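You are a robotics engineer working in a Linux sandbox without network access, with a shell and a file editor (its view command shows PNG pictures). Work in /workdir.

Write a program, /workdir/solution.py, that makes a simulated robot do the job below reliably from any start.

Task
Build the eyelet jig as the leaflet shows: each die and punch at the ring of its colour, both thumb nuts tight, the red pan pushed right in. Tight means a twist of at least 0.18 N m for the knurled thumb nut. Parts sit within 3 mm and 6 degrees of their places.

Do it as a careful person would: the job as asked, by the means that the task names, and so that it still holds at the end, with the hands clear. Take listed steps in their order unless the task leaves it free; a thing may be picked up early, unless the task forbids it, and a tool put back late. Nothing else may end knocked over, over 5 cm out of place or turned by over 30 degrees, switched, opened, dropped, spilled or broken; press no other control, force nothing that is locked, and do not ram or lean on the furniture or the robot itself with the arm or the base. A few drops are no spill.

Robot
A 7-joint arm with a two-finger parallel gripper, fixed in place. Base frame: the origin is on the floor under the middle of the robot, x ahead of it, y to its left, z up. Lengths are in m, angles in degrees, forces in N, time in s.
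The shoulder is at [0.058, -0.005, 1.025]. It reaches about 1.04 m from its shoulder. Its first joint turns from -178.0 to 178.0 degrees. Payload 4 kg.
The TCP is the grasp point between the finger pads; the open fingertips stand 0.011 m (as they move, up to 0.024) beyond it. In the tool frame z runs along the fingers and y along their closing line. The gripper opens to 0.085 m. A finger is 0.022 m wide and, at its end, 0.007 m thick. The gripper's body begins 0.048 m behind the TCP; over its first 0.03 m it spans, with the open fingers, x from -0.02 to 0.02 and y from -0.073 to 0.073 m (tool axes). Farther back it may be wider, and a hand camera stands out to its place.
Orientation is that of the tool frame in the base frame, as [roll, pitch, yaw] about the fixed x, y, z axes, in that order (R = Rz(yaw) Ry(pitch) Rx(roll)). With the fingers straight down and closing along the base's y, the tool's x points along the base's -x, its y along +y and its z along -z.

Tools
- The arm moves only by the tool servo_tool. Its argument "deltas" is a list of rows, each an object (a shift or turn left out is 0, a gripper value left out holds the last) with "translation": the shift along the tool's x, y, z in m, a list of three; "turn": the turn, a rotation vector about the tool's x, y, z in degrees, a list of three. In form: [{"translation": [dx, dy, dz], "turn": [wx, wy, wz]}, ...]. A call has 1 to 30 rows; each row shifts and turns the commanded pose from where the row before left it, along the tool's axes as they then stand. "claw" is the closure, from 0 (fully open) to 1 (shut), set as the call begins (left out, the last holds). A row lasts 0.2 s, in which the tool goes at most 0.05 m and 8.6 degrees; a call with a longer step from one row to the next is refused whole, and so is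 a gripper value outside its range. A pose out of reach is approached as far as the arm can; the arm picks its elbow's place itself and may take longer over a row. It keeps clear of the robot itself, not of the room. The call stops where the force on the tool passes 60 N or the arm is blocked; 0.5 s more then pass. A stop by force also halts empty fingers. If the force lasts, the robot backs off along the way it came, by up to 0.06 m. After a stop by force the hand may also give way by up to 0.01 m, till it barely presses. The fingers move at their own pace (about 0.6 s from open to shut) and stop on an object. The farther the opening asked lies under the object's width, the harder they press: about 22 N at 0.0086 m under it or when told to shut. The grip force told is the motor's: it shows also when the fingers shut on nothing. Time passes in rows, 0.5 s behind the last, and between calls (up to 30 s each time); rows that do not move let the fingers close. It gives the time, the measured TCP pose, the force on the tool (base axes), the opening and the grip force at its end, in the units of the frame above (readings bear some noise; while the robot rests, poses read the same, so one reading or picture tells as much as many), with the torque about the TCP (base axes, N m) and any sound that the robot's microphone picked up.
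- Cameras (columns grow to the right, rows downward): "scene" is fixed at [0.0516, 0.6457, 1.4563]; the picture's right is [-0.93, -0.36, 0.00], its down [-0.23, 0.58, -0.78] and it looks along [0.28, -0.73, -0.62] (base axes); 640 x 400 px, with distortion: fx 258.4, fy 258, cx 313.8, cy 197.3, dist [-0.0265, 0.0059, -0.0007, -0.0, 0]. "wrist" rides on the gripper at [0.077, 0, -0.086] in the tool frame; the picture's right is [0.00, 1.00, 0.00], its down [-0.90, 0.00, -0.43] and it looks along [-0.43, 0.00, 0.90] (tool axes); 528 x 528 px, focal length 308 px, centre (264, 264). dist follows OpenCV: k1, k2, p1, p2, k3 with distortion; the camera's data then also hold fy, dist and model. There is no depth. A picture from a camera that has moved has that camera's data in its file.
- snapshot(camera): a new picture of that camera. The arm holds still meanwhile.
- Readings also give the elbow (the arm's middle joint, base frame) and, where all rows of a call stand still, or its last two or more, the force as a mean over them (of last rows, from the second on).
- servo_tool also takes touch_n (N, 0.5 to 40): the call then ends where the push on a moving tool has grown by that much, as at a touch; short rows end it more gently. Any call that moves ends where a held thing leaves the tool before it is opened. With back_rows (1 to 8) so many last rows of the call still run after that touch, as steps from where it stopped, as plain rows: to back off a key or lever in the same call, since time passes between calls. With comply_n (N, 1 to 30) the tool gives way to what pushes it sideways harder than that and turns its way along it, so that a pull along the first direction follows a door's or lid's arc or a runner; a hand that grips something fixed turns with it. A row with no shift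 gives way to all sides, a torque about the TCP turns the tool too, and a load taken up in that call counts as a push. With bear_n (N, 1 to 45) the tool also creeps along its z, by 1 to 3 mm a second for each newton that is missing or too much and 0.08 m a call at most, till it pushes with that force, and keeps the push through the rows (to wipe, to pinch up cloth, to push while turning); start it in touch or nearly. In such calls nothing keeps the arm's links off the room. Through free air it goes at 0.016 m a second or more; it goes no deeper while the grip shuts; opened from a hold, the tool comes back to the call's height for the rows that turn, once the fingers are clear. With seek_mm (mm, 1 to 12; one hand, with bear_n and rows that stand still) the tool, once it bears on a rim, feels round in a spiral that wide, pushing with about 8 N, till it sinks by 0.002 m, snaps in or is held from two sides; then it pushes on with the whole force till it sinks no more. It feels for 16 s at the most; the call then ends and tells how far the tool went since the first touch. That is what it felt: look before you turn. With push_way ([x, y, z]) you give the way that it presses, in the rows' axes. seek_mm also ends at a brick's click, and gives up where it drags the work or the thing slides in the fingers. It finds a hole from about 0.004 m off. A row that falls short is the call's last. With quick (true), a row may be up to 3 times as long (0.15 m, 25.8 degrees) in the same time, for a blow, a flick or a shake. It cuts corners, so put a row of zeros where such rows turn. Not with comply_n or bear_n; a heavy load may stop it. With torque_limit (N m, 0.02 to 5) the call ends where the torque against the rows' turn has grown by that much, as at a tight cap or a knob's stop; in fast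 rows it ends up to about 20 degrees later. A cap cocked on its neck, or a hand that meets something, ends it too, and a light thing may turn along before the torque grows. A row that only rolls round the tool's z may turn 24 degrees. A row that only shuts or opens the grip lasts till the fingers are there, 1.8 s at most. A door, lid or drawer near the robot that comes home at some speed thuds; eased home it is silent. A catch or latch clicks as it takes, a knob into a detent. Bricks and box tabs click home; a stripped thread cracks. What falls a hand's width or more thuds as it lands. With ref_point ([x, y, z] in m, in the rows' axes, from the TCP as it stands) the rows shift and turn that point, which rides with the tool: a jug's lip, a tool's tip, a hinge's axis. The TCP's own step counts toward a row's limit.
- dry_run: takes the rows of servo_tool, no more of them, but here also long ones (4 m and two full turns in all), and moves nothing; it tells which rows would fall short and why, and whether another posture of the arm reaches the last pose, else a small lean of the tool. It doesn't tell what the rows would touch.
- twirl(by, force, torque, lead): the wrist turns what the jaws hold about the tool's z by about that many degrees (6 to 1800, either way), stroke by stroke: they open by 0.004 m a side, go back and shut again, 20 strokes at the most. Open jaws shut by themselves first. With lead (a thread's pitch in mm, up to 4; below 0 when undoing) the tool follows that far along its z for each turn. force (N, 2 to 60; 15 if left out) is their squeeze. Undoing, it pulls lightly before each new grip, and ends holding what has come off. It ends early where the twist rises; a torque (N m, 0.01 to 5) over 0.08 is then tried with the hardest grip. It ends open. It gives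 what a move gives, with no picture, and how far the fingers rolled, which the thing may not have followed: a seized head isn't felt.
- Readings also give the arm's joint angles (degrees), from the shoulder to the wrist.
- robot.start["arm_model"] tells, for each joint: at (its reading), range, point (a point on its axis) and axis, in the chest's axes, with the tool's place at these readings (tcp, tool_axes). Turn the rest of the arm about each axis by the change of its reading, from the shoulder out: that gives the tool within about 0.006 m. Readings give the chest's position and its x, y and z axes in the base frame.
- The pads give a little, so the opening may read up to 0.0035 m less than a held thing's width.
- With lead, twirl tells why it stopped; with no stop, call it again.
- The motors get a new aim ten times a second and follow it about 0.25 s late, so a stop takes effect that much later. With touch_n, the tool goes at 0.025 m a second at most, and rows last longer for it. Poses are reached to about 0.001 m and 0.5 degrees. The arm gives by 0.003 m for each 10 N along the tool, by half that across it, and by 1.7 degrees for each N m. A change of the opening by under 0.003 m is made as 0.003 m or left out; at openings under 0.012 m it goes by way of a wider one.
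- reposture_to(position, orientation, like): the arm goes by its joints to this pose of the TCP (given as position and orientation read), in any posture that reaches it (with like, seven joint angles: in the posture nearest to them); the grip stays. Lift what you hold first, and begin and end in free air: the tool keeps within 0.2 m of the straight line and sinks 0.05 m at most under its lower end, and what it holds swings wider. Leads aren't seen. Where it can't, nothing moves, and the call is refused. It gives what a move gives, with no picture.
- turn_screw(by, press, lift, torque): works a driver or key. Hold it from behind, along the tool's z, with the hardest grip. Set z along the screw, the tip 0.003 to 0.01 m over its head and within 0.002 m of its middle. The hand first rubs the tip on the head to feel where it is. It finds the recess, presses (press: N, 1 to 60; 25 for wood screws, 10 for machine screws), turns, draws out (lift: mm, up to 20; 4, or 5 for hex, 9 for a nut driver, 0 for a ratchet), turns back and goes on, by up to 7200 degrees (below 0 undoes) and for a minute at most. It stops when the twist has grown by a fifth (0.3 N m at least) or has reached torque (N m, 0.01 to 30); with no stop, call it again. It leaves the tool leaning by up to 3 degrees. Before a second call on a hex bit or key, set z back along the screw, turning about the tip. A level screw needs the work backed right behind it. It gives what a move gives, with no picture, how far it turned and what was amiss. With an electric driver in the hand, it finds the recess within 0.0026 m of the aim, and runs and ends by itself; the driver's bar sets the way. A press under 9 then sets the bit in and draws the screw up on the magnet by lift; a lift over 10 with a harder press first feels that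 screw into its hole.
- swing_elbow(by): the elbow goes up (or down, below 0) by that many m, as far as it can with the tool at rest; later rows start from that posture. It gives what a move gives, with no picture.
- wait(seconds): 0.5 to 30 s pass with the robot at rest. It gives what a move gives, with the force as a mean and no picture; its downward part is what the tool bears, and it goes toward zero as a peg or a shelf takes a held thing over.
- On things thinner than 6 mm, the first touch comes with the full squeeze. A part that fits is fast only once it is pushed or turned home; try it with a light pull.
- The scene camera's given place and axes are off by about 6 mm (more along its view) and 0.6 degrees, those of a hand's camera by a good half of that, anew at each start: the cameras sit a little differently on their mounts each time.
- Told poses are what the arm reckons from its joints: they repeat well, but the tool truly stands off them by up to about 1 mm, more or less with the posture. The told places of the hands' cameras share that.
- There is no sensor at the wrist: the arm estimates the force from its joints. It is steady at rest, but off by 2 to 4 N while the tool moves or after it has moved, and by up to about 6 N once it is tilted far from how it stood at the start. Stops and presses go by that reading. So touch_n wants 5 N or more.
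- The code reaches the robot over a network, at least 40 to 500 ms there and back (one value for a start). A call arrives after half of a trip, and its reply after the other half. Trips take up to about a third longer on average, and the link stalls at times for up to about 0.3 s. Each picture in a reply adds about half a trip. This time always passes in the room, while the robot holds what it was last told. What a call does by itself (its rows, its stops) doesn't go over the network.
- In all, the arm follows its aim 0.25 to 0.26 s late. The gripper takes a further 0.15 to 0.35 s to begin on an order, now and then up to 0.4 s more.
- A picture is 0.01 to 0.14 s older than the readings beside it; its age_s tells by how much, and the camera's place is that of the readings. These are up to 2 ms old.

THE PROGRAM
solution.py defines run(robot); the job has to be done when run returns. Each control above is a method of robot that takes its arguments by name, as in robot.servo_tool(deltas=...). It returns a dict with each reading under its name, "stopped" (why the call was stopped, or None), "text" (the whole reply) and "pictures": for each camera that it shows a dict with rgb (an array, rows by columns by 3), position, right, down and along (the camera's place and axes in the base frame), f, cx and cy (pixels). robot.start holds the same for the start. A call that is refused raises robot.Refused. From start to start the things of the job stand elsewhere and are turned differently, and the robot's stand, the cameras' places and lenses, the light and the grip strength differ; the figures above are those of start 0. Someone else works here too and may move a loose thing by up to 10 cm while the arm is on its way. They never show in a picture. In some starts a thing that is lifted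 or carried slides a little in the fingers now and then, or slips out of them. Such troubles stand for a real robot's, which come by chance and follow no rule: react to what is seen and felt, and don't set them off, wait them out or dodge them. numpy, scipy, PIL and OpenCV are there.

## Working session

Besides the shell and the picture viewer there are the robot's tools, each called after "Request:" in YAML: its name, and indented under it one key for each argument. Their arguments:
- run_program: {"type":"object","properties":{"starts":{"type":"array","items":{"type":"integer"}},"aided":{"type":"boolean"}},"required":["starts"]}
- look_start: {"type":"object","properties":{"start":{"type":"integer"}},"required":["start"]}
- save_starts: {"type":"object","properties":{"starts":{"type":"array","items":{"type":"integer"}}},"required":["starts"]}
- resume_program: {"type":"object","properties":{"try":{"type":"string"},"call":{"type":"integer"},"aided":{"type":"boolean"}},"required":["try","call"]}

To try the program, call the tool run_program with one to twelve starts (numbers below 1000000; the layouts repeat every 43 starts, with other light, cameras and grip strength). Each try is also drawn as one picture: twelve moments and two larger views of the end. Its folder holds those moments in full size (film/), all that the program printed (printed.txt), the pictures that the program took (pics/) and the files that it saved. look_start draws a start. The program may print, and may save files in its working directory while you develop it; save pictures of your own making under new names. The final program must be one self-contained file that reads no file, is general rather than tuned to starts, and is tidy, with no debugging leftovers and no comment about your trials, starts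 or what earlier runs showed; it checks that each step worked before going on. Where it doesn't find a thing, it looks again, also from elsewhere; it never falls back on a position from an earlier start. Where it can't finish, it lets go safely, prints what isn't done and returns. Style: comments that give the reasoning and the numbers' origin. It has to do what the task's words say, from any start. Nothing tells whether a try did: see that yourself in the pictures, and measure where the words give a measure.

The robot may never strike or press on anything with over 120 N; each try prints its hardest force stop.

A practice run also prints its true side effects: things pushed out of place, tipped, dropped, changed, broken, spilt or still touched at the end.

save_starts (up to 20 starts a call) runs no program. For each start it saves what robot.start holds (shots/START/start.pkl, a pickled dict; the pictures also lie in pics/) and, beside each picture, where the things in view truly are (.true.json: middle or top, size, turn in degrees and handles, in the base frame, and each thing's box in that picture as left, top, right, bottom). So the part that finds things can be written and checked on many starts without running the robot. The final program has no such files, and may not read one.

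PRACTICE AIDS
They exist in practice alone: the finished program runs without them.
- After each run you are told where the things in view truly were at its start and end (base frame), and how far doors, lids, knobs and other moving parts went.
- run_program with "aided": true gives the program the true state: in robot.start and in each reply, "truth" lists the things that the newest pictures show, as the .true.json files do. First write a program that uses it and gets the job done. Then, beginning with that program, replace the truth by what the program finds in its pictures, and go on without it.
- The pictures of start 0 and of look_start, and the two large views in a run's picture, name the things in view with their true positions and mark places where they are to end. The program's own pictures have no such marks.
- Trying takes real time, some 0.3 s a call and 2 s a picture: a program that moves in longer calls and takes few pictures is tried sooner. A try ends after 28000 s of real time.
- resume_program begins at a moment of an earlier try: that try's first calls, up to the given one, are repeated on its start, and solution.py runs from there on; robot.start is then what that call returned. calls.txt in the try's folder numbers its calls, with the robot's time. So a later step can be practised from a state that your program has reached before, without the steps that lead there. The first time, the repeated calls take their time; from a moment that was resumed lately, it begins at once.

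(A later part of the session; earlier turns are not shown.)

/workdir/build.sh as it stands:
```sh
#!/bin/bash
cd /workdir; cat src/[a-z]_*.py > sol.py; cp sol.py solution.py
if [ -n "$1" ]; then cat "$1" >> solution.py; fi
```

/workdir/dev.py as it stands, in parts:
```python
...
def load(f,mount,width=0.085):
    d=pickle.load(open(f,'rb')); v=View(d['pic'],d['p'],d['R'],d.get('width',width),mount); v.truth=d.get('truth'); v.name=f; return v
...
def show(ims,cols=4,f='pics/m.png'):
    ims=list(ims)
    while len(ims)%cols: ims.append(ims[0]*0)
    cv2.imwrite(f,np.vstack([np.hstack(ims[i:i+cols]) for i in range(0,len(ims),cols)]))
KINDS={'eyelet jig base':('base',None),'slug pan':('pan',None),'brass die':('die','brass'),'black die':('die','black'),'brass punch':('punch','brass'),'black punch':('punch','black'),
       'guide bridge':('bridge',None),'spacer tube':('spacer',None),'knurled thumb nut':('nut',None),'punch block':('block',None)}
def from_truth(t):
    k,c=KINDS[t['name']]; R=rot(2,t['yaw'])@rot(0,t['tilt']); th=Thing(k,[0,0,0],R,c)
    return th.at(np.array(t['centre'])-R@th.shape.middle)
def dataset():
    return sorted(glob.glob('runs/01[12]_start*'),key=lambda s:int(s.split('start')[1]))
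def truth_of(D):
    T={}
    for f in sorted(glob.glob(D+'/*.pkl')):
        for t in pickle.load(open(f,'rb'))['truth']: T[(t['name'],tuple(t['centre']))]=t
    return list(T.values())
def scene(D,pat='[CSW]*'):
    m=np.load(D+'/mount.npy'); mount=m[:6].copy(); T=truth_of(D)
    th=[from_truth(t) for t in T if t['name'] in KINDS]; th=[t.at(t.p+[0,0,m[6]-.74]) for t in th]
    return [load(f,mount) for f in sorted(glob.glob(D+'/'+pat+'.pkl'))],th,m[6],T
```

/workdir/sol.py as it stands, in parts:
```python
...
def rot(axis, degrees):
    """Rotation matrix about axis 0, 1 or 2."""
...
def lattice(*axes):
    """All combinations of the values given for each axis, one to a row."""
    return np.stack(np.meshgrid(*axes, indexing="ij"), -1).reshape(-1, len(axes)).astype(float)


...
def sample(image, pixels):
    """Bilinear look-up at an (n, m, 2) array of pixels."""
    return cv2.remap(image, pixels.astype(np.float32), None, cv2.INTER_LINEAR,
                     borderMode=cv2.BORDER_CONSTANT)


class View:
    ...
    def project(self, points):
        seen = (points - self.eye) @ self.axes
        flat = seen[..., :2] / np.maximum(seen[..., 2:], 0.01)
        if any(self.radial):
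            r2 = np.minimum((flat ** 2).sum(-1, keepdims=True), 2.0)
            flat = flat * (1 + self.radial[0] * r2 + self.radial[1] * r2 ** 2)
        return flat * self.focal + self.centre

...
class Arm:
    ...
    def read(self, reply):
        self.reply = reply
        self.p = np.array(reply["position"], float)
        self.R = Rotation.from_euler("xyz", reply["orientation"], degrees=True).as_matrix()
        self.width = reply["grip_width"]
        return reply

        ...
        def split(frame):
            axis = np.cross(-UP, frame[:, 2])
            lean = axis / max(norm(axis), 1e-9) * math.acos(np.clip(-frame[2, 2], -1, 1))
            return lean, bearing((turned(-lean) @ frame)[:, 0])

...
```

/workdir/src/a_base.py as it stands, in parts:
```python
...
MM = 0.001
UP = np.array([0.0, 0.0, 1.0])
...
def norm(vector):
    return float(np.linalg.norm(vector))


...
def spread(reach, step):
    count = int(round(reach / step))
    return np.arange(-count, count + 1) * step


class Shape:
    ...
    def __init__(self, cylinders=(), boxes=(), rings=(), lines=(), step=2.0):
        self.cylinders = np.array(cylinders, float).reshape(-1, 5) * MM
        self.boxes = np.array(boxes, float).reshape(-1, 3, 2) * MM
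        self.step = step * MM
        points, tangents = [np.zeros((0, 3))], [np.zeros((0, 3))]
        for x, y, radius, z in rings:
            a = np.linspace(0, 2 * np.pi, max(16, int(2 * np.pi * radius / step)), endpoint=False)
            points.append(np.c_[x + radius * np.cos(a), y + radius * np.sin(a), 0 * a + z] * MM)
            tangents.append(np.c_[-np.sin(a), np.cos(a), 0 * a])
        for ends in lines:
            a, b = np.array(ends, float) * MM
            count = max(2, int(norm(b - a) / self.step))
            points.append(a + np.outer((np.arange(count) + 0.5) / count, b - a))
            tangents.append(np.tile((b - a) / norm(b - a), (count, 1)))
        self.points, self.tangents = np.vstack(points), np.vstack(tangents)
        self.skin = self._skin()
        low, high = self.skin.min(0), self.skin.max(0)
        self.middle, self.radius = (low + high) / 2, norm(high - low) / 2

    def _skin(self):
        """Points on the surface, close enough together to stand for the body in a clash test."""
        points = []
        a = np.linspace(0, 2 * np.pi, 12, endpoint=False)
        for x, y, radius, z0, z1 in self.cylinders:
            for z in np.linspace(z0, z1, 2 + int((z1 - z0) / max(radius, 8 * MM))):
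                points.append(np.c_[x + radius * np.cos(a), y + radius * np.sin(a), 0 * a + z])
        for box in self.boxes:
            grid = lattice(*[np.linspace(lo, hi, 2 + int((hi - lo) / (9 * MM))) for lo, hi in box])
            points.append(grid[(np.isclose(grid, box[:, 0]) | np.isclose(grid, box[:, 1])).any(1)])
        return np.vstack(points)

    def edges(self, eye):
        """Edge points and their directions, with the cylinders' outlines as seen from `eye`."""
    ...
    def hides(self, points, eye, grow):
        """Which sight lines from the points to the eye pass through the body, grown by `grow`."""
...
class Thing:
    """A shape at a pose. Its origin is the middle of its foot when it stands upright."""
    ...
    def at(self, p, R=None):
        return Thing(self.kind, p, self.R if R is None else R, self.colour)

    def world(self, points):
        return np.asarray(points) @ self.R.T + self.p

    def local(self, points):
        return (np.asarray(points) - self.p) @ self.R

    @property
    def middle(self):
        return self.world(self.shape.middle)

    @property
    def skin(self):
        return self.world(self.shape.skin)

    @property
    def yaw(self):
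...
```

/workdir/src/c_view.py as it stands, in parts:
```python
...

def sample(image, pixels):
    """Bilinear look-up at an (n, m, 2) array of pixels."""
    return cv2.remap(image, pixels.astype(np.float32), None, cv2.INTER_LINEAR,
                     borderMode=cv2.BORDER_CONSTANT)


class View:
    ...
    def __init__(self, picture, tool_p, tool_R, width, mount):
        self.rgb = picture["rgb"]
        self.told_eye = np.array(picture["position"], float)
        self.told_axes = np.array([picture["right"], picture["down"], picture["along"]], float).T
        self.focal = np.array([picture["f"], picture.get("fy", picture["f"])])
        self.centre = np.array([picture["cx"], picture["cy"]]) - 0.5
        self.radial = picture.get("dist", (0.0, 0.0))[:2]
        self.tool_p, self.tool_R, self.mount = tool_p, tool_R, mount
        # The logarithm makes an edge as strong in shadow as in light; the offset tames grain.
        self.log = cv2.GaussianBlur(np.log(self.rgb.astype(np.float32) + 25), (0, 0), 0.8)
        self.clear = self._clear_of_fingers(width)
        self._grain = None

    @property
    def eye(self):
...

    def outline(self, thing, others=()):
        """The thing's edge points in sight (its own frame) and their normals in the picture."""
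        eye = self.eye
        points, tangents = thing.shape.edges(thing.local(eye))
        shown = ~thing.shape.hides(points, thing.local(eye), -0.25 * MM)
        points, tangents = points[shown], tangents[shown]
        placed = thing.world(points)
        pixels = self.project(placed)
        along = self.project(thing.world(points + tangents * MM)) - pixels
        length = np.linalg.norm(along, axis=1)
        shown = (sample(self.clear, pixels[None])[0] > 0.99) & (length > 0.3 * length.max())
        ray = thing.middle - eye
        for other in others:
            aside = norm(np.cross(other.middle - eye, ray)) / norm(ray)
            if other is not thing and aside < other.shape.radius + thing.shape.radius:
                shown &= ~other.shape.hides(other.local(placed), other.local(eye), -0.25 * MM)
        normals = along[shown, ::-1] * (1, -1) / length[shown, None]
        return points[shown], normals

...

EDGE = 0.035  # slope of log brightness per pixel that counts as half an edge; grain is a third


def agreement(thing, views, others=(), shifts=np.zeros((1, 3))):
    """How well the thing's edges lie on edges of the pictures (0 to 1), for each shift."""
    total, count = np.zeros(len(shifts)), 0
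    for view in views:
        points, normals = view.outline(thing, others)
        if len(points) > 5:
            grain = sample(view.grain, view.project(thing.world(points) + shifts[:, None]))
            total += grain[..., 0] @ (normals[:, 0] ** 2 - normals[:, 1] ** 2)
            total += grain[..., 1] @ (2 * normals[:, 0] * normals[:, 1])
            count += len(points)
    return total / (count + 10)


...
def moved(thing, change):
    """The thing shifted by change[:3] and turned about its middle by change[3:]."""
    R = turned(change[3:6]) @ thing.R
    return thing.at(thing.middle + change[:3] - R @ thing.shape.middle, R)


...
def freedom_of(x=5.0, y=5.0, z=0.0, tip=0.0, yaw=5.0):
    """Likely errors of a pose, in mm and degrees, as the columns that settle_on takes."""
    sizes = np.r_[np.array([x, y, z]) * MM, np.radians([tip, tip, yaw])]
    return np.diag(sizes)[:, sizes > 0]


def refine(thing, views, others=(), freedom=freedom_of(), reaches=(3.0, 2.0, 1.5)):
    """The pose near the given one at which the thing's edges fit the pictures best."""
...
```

View /workdir/pics/m.png

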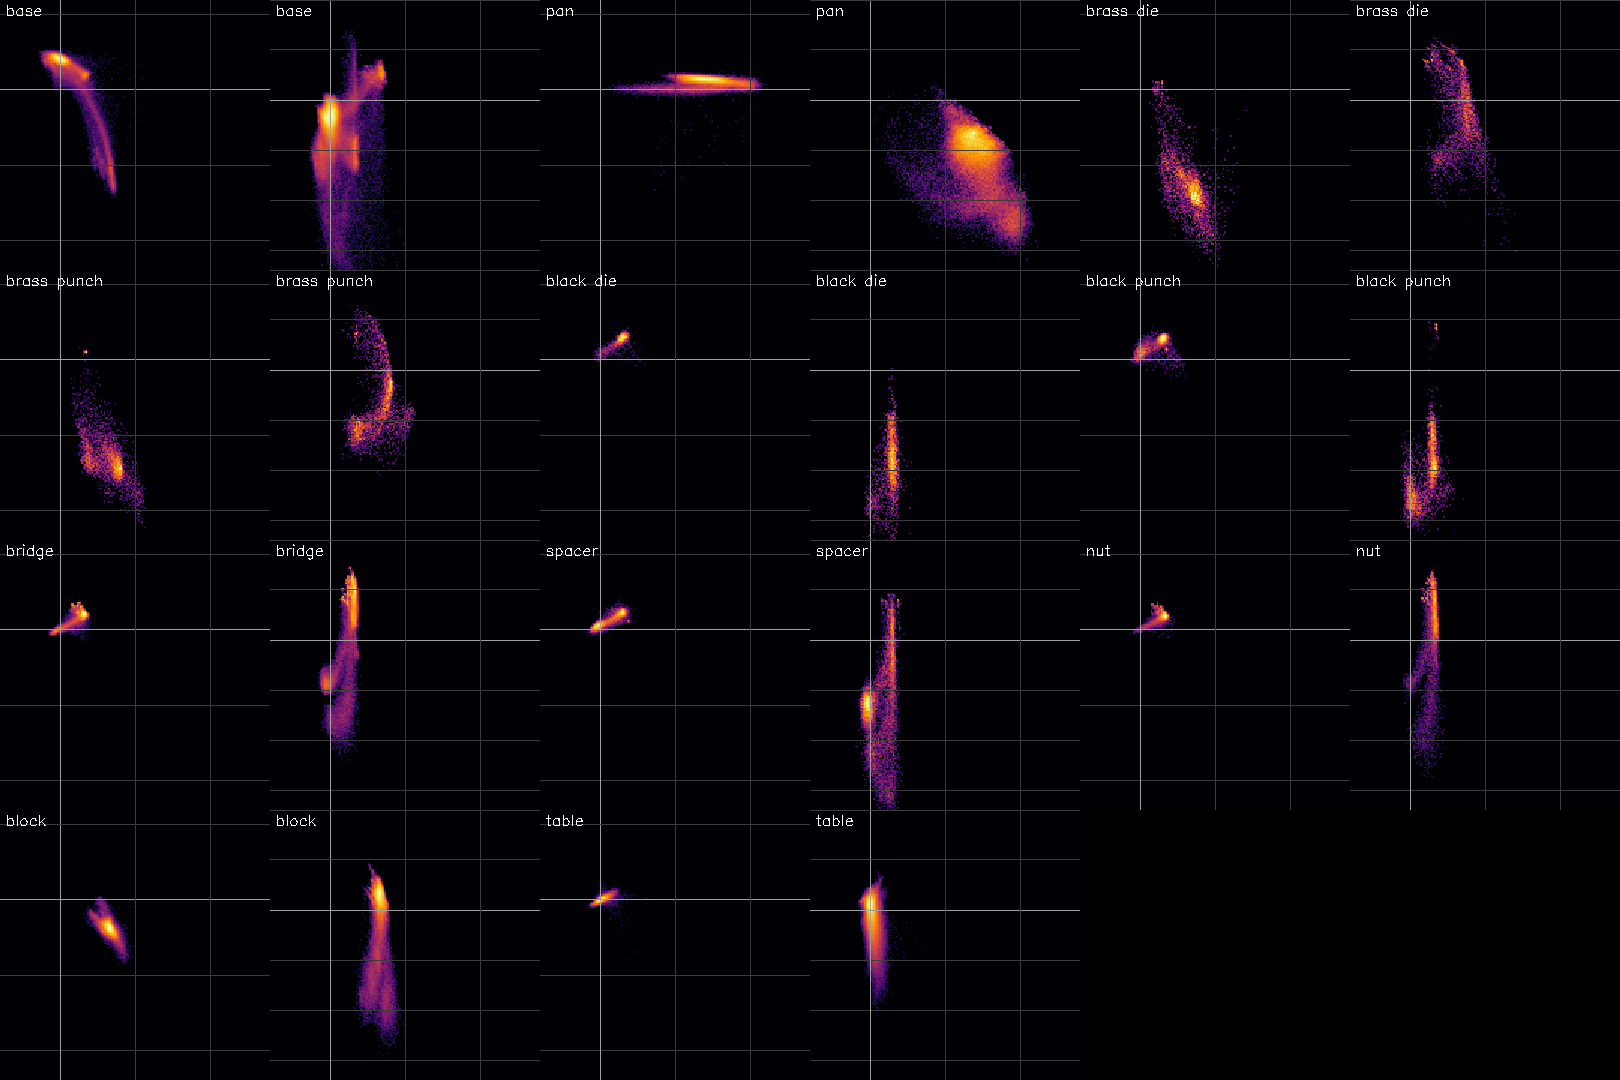

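```bash
cd /workdir && cat >> dev.py <<'EOF'
def layout_truth(s):
    T={}
    for k in (s,s+43):
        for c in('scene','wrist'):
            f=f'shots/{k}/pics/000_{c}.true.json'
            if os.path.exists(f):
                for t in json.load(open(f))['things']: T[(t['name'],tuple(t['centre']))]=t
    for D in dataset():
        if int(D.split('start')[1])%43==s:
            for t in truth_of(D): T[(t['name'],tuple(t['centre']))]=t
    return list(T.values())
EOF
cat > t6.py <<'EOF'
from dev import *
import collections
names=collections.Counter(); ims=[]
for s in range(43):
    T=layout_truth(s)
    for t in T: names[(t['name'],tuple(t['size']))]+=1
    n=sum(t['name'] in KINDS for t in T)
    if n!=12: print(s,n,end='; ')
print()
for k,v in names.items():
    if k[0] not in KINDS: print(k,v)
EOF
python t6.py
```

```text
1 11; 3 11; 10 11; 12 15; 19 11; 20 11; 23 11; 24 14; 27 11; 30 11; 31 11; 35 11; 39 11; 41 11; 
('tension disc', (0.025, 0.024, 0.005)) 180
('red collar template', (0.068, 0.04, 0.024)) 25
('eyelet jig leaflet', (0.42, 0.165, 0.279)) 22
('cuff template', (0.072, 0.032, 0.024)) 17
('disc peg board', (0.092, 0.2, 0.026)) 14
('small pocket template', (0.04, 0.044, 0.024)) 22
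('large pocket template', (0.054, 0.058, 0.024)) 24
('eyelet bar', (0.19, 0.012, 0.02)) 1
('template board', (0.272, 0.23, 0.019)) 1
('placket template', (0.073, 0.024, 0.024)) 2
```

```bash
cd /workdir && cat > t6.py <<'EOF'
from dev import *
import warnings; warnings.simplefilter('ignore')
ims=[]
for D in dataset():
    V,th,z,T=scene(D); b=[t for t in th if t.kind=='base'][0]
    Rb=rot(2,45 if '79' in D else 0)
    G=lattice(np.arange(.33,-.27,-.002),np.arange(.45,-.5,-.002),[0])@Rb.T+b.p; G=G.reshape(300,-1,3)
    st=[]
    for v in V:
        px=v.project(G); c=sample(v.rgb,px).astype('f4'); c[sample(v.clear,px)<.99]=np.nan; st.append(c)
    im=np.nan_to_num(np.nanmedian(st,0)).astype('u1')[:,:,::-1].copy()
    cv2.putText(im,D.split('start')[1]+'/%d'%(int(D.split('start')[1])%43),(10,290),0,0.7,(0,255,255),2); ims.append(im)
show(ims,4)
for s in (12,24):
    print([(t['name'],t['centre']) for t in sorted(layout_truth(s),key=lambda t:t['name']) if t['name'] in KINDS])
EOF
time python t6.py
```

```text
Traceback (most recent call last):
  File "/workdir/t6.py", line 7, in <module>
    G=lattice(np.arange(.33,-.27,-.002),np.arange(.45,-.5,-.002),[0])@Rb.T+b.p; G=G.reshape(300,-1,3)
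                                                                                  ~~~~~~~~~^^^^^^^^^^
ValueError: cannot reshape array of size 428925 into shape (300,newaxis,3)

real	0m0.454s
user	0m0.591s
sys	0m0.111s
```

View /workdir/pics/m.png

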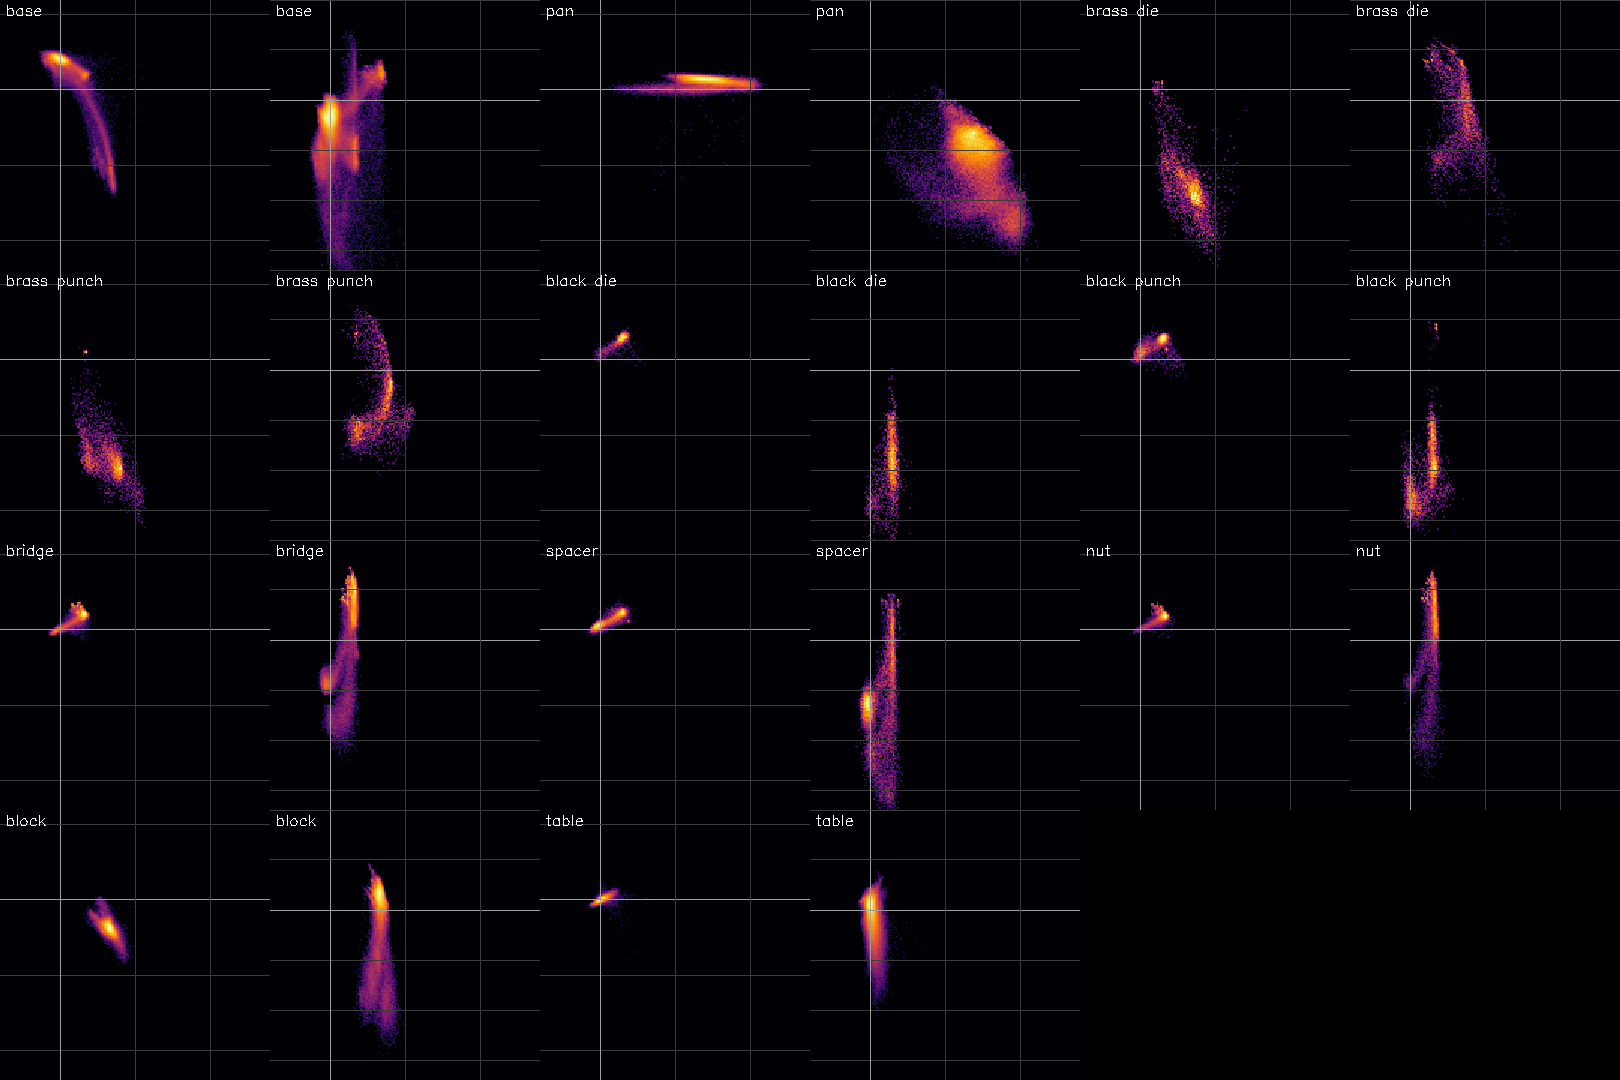

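```bash
cd /workdir && sed -i 's/G.reshape(300,-1,3)/G.reshape(301,-1,3)/' t6.py && time python t6.py
```

```text
[('black die', [0.618, 0.324, 0.75]), ('black punch', [0.737, 0.231, 0.778]), ('brass die', [0.667, 0.205, 0.75]), ('brass punch', [0.823, 0.335, 0.773]), ('eyelet jig base', [0.71, 0.1, 0.787]), ('guide bridge', [0.582, -0.018, 0.748]), ('guide bridge', [0.582, -0.017, 0.748]), ('knurled thumb nut', [0.711, -0.104, 0.747]), ('knurled thumb nut', [0.672, -0.159, 0.747]), ('knurled thumb nut', [0.672, -0.158, 0.747]), ('punch block', [0.715, 0.26, 0.752]), ('slug pan', [0.591, 0.18, 0.747]), ('spacer tube', [0.74, -0.155, 0.755]), ('spacer tube', [0.711, -0.029, 0.755]), ('spacer tube', [0.711, -0.028, 0.755])]
[('black die', [0.521, 0.339, 0.75]), ('black punch', [0.595, 0.255, 0.773]), ('brass die', [0.527, 0.251, 0.75]), ('brass punch', [0.687, 0.325, 0.773]), ('eyelet jig base', [0.641, 0.131, 0.787]), ('guide bridge', [0.481, -0.036, 0.748]), ('knurled thumb nut', [0.661, -0.029, 0.747]), ('knurled thumb nut', [0.605, -0.123, 0.747]), ('punch block', [0.632, 0.336, 0.752]), ('slug pan', [0.466, 0.208, 0.747]), ('spacer tube', [0.532, -0.044, 0.755]), ('spacer tube', [0.466, 0.116, 0.755]), ('spacer tube', [0.532, -0.043, 0.755]), ('spacer tube', [0.466, 0.117, 0.755])]
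real	0m5.745s
user	0m7.003s
sys	0m0.432s
```

View /workdir/pics/m.png

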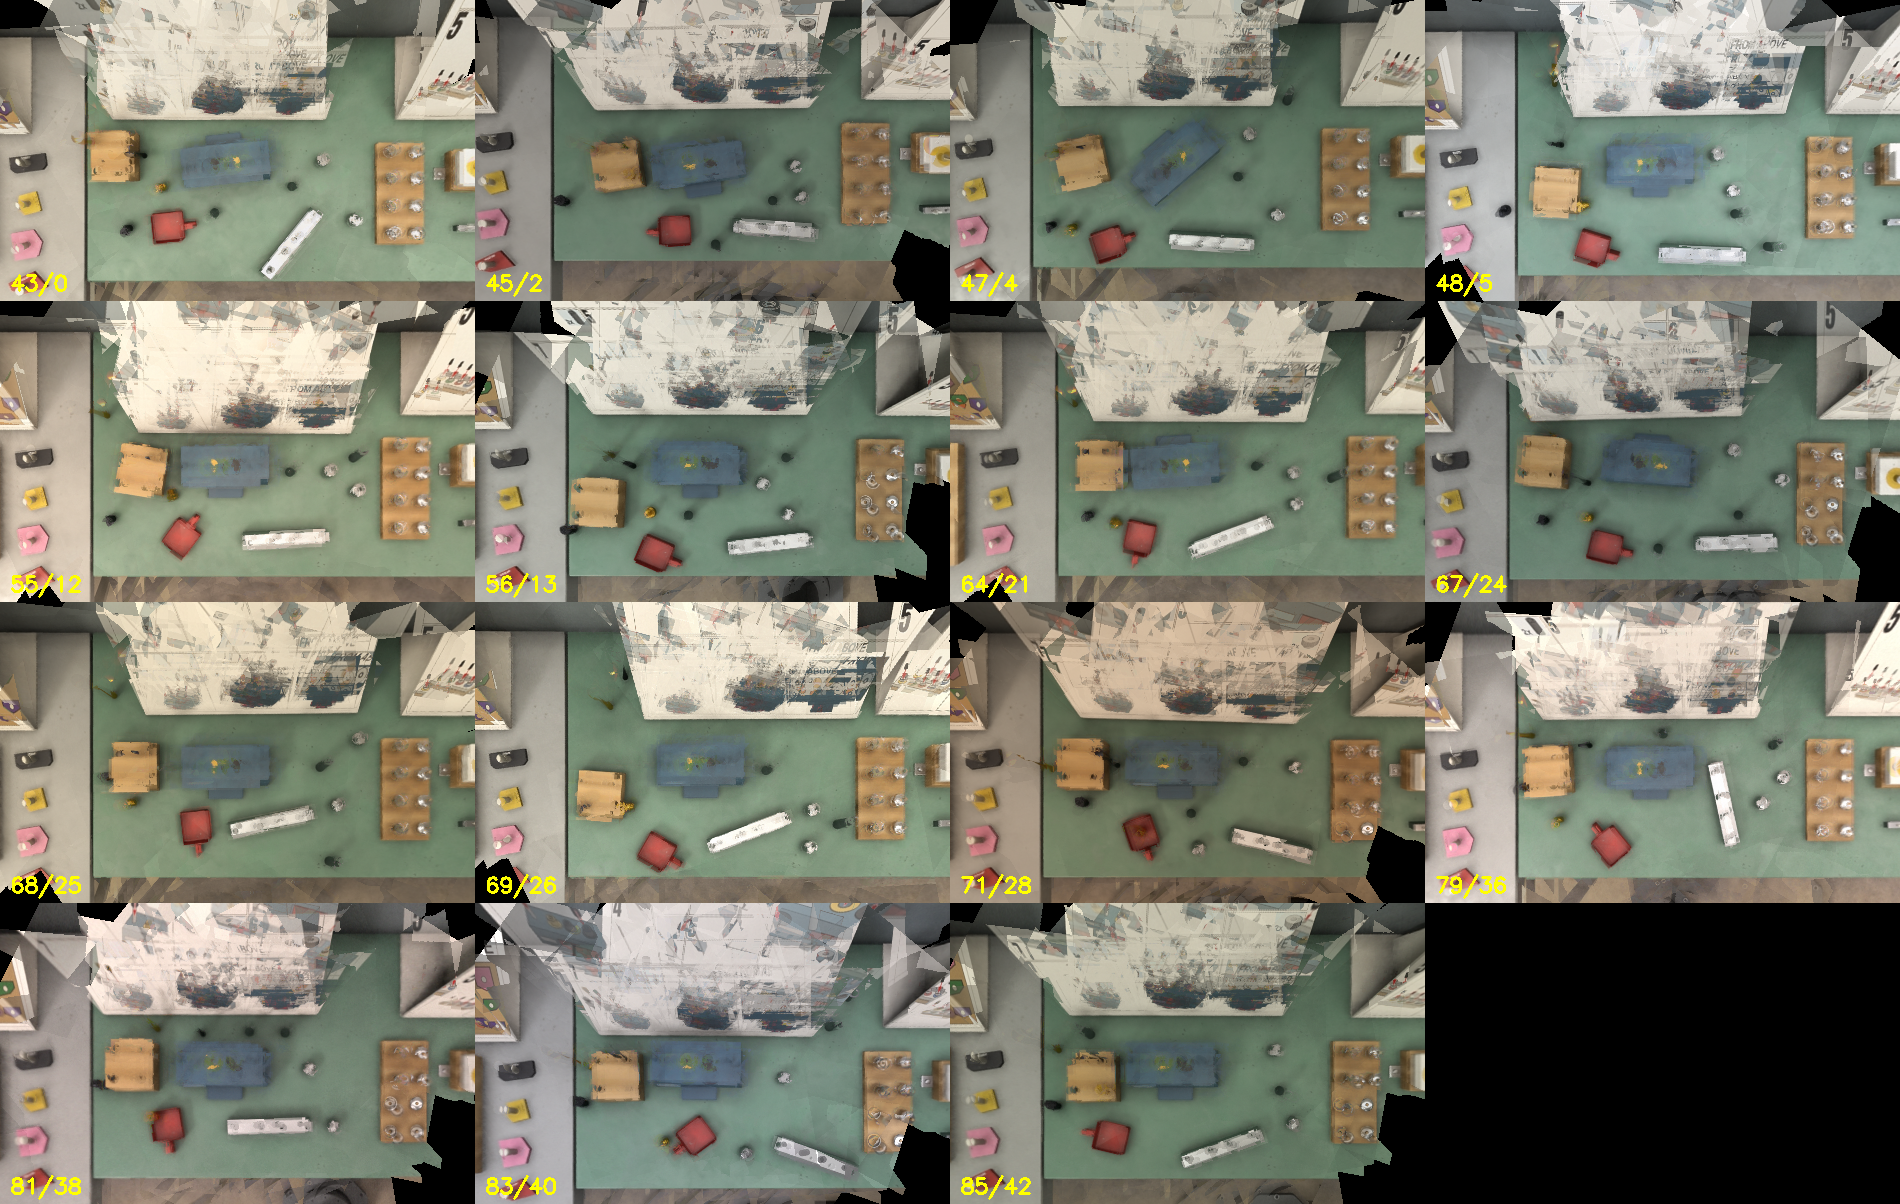

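```bash
cd /workdir
python - <<'EOF'
s=open('/workdir/src/c_view.py').read()
s=s.replace('''def sample(image, pixels):
    """Bilinear look-up at an (n, m, 2) array of pixels."""
    return cv2.remap(image, pixels.astype(np.float32), None, cv2.INTER_LINEAR,
                     borderMode=cv2.BORDER_CONSTANT)
''','''EDGE = 0.035  # slope of log brightness per pixel that counts as half an edge; grain is a third

# Colours are judged against the green bench in the same picture, which cancels exposure and cast.
# Each hue is (log red - log green, log blue - log green) less the bench's, measured on the parts.
GREEN, BLUE, RED, WOOD, BRASS, GREY, BROWN, DARK, BRIGHT, SEEN = (1 << bit for bit in range(10))
HUES = {GREEN: (0.0, 0.0), BLUE: (0.0, 0.2), RED: (0.7, 0.07), WOOD: (0.33, -0.19),
        BRASS: (0.32, -0.6), GREY: (0.145, 0.115), BROWN: (0.3, 0.0)}


def sample(image, pixels):
    """Look-up at an (n, m, 2) array of pixels; flags are not blended."""
    blend = cv2.INTER_NEAREST if image.dtype == np.uint16 else cv2.INTER_LINEAR
    return cv2.remap(image, pixels.astype(np.float32), None, blend, borderMode=cv2.BORDER_CONSTANT)
''')
s=s.replace('''
EDGE = 0.035  # slope of log brightness per pixel that counts as half an edge; grain is a third


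def agreement''','''
def agreement''')
s=s.replace('''        self._grain = None

''','''        self.grain, self.flags = self._edge_directions(), self._colours()

''')
a=s.index('    @property\n    def grain'); b=s.index('    def outline')
s=s[:a]+'''    def _edge_directions(self):
        """At each pixel (cos 2a, sin 2a) of the edge's normal; zero where the picture is flat."""
        dx = cv2.Sobel(self.log, -1, 1, 0, scale=0.125)
        dy = cv2.Sobel(self.log, -1, 0, 1, scale=0.125)
        xx, yy, xy = (dx * dx).sum(2), (dy * dy).sum(2), (dx * dy).sum(2)
        return np.dstack([xx - yy, 2 * xy]) / (xx + yy + EDGE ** 2)[..., None]

    def _colours(self):
        """At each pixel the flag of the nearest hue, and whether it is dark or bright."""
        hue = self.log[..., ::2] - self.log[..., 1:2]
        bench = (hue.max(2) < 0) & (hue.sum(2) < -0.16) & (self.clear > 0)
        if bench.sum() < 500:
            return np.zeros(bench.shape, np.uint16)
        hue -= np.median(hue[bench], axis=0)
        self.light = self.log[..., 1] - np.median(self.log[bench, 1])
        nearest = np.argmin([((hue - np.float32(centre)) ** 2).sum(2) for centre in HUES.values()], 0)
        flags = np.array(list(HUES))[nearest] | SEEN
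        # Black parts are under half as bright as the bench, paper a third brighter.
        flags |= DARK * ((self.light < -0.55) & (flags & (GREEN | GREY | BROWN) > 0))
        flags |= BRIGHT * (self.light > 0.25)
        return (flags * self.clear).astype(np.uint16)

    def shows(self, point):
        return sample(self.clear, self.project(point)[None, None])[0, 0] > 0.99

    def cover(self, things, grow=0):
        """The pixels that the things fill, grown by some pixels."""
        covered = np.zeros(self.flags.shape, np.uint8)
        for thing in things:
            for piece in thing.shape.pieces:
                pixels = np.clip(np.round(self.project(thing.world(piece))), -5000, 5000)
                cv2.fillConvexPoly(covered, cv2.convexHull(pixels.astype(np.int32)), 1)
        return cv2.dilate(covered, np.ones((2 * grow + 1,) * 2, np.uint8)) > 0

'''+s[b:]
open('/workdir/src/c_view.py','w').write(s)
s=open('/workdir/src/a_base.py').read()
s=s.replace('''        self.skin = self._skin()
''','''        self.pieces = self._pieces()
        self.skin = np.vstack(self.pieces)
''').replace('''    def _skin(self):
        """Points on the surface, close enough together to stand for the body in a clash test."""
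        points = []
        a = np.linspace(0, 2 * np.pi, 12, endpoint=False)
        for x, y, radius, z0, z1 in self.cylinders:
            for z in np.linspace(z0, z1, 2 + int((z1 - z0) / max(radius, 8 * MM))):
                points.append(np.c_[x + radius * np.cos(a), y + radius * np.sin(a), 0 * a + z])
        for box in self.boxes:
            grid = lattice(*[np.linspace(lo, hi, 2 + int((hi - lo) / (9 * MM))) for lo, hi in box])
            points.append(grid[(np.isclose(grid, box[:, 0]) | np.isclose(grid, box[:, 1])).any(1)])
        return np.vstack(points)
''','''    def _pieces(self):
        """Points on each cylinder and box, close enough together to stand for it in a clash."""
        pieces = []
        for x, y, radius, z0, z1 in self.cylinders:
            a, z = lattice(np.arange(12) * np.pi / 6,
                           np.linspace(z0, z1, 2 + int((z1 - z0) / max(radius, 8 * MM)))).T
            pieces.append(np.c_[x + radius * np.cos(a), y + radius * np.sin(a), z])
        for box in self.boxes:
            grid = lattice(*[np.linspace(lo, hi, 2 + int((hi - lo) / (9 * MM))) for lo, hi in box])
            pieces.append(grid[(np.isclose(grid, box[:, 0]) | np.isclose(grid, box[:, 1])).any(1)])
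        return pieces
''')
open('/workdir/src/a_base.py','w').write(s)
EOF
cat > src/d_find.py <<'EOF'


# ---------------------------------------------------------------------------
# Finding the parts
# ---------------------------------------------------------------------------

# The flags that a part's pixels carry. Steel is grey where it faces the ceiling and dark where
# it mirrors the bench.
PAINT = {"blue": BLUE, "red": RED, "wood": WOOD, "brass": BRASS, "black": DARK, "steel": GREY | DARK}

# How each kind can come to rest: its tilt, and the bearings worth trying. A die on its side leans
# on its head's rim and its shank's end, at 68 degrees; a punch does so at 85.
ROUND, HALF, FULL = [0], range(0, 180, 5), range(0, 360, 10)
RESTS = {"base": [(0, HALF)], "block": [(0, HALF)], "pan": [(0, FULL)],
         "bridge": [(0, HALF), (90, HALF)], "die": [(0, ROUND), (180, ROUND), (68, FULL[::2])],
         "punch": [(0, ROUND), (85, FULL)], "spacer": [(0, ROUND), (90, HALF[::3])],
         "nut": [(0, ROUND), (180, ROUND)]}


def at_rest(kind, colour, tilt):
    """The part tilted about its x, with its middle over the origin and its lowest point at z = 0."""
    thing = Thing(kind, np.zeros(3), rot(0, tilt), colour)
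    return thing.at(-np.r_[thing.middle[:2], thing.skin[:, 2].min()])


class Chart:
    """The pictures laid over each other on level planes above a square of the bench."""

    def __init__(self, views, centre, reach, cell=2 * MM):
        self.views, self.cell = views, cell
        steps = spread(reach, cell)
        self.cells = (lattice(steps, steps, [0]) + centre).reshape(len(steps), len(steps), 3)
        self.layers = {}

    def lay(self, images, height=0.0):
        return np.array([sample(image, view.project(self.cells + UP * height))
                         for view, image in zip(self.views, images)])

    def share(self, paint, height):
        """For each cell, the share of the pictures that show this paint there. It is near one
        only inside a thing of that paint: what lies higher or lower is smeared."""
        height = round(height / (4 * MM)) * 4 * MM
        if height not in self.layers:
            self.layers[height] = self.lay([view.flags for view in self.views], height)
        flags = self.layers[height]
        return ((flags & paint > 0).sum(0) / ((flags > 0).sum(0) + 0.2)).astype(np.float32)

    def candidates(self, model, yaws, count):
        """The best (score, pose) for a resting part: its paint inside its plan, and not round it."""
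        widest = max(model.shape.pieces, key=lambda piece: np.ptp(piece[:, :2], axis=0).prod())
        share = self.share(PAINT[model.colour], model.world(widest)[:, 2].mean())
        steps = spread(model.shape.radius + 8 * MM, self.cell)
        scores = []
        for yaw in yaws:
            below = model.local(lattice(steps, steps, [-0.01]) @ rot(2, yaw))
            plan = model.shape.hides(below, model.local(100 * UP), 0).reshape(len(steps), -1)
            rim = ndimage.distance_transform_edt(~plan) * self.cell
            rim = (rim > 2 * MM) & (rim < 8.1 * MM)
            kernel = np.float32(plan / plan.sum() - rim / rim.sum())
            scores.append(cv2.filter2D(share, -1, kernel, borderType=cv2.BORDER_CONSTANT))
        best, which = np.max(scores, axis=0), np.argmax(scores, axis=0)
        found = []
        for _ in range(count):
            cell = np.unravel_index(best.argmax(), best.shape)
            if best[cell] < 0.2:
                break
            turn = rot(2, yaws[which[cell]])
            found.append((best[cell], model.at(self.cells[cell] + turn @ model.p, turn @ model.R)))
            best[np.linalg.norm(self.cells - self.cells[cell], axis=2) < 12 * MM] = 0
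        return found


def showing(thing, views, count=8):
    """The nearest views that have the thing in the picture."""
    views = [view for view in views if view.shows(thing.middle)]
    return sorted(views, key=lambda view: norm(view.eye - thing.middle))[:count]


def fit(thing, views, others=(), reach=4 * MM, turns=(0,), freedom=freedom_of()):
    """Searches round a pose for the thing's edges. Returns how well they agree, and the pose."""
    others = [other for other in others if other is not thing]
    shifts = lattice(spread(reach, MM), spread(reach, MM), [0])
    trials = [moved(thing, np.r_[0, 0, 0, 0, 0, math.radians(turn)]) for turn in turns]
    scores = np.array([agreement(trial, views, others, shifts) for trial in trials])
    turn, shift = np.unravel_index(scores.argmax(), scores.shape)
    thing = refine(trials[turn].at(trials[turn].p + shifts[shift]), views, others, freedom)
    return agreement(thing, views, others)[0], thing


def paint_share(thing, views, others, paint):
    """The share of the thing's pixels that carry these flags."""
    hits = total = 0
    for view in views:
        nearer = [other for other in others if other is not thing and other.shape.hides(
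            other.local(thing.skin), other.local(view.eye), -MM).mean() > 0.2]
        flags = view.flags[view.cover([thing]) & ~view.cover(nearer)]
        hits, total = hits + np.count_nonzero(flags & paint), total + np.count_nonzero(flags)
    return hits / (total + 1)
EOF
./build.sh
sed -i "s/'eyelet jig base':('base',None),'slug pan':('pan',None)/'eyelet jig base':('base','blue'),'slug pan':('pan','red')/; s/('bridge',None)/('bridge','steel')/; s/('spacer',None)/('spacer','steel')/; s/('nut',None)/('nut','steel')/; s/('block',None)/('block','wood')/" dev.py
cat >> dev.py <<'EOF'
PAL={GREEN:(70,130,70),BLUE:(220,120,30),RED:(40,40,230),WOOD:(70,140,200),BRASS:(0,240,255),GREY:(170,170,170),BROWN:(70,80,110)}
def flagim(f):
    im=np.zeros(f.shape+(3,),'u1')
    for k,c in PAL.items(): im[f&k>0]=c
    im[f&DARK>0]=(60,0,60); im[(f&BRIGHT>0)&(f&GREY>0)]=255
    return im
EOF
cat > t7.py <<'EOF'
from dev import *
ims=[]
for D in dataset()[::2]:
    V,th,z,T=scene(D,'S12'); v=V[0]
    ims+=[cv2.resize(v.rgb[:420,:,::-1],(470,374)),cv2.resize(flagim(v.flags)[:420],(470,374))]
show(ims,4)
EOF
time python t7.py
```

```text
real	0m1.467s
user	0m1.218s
sys	0m0.201s
```

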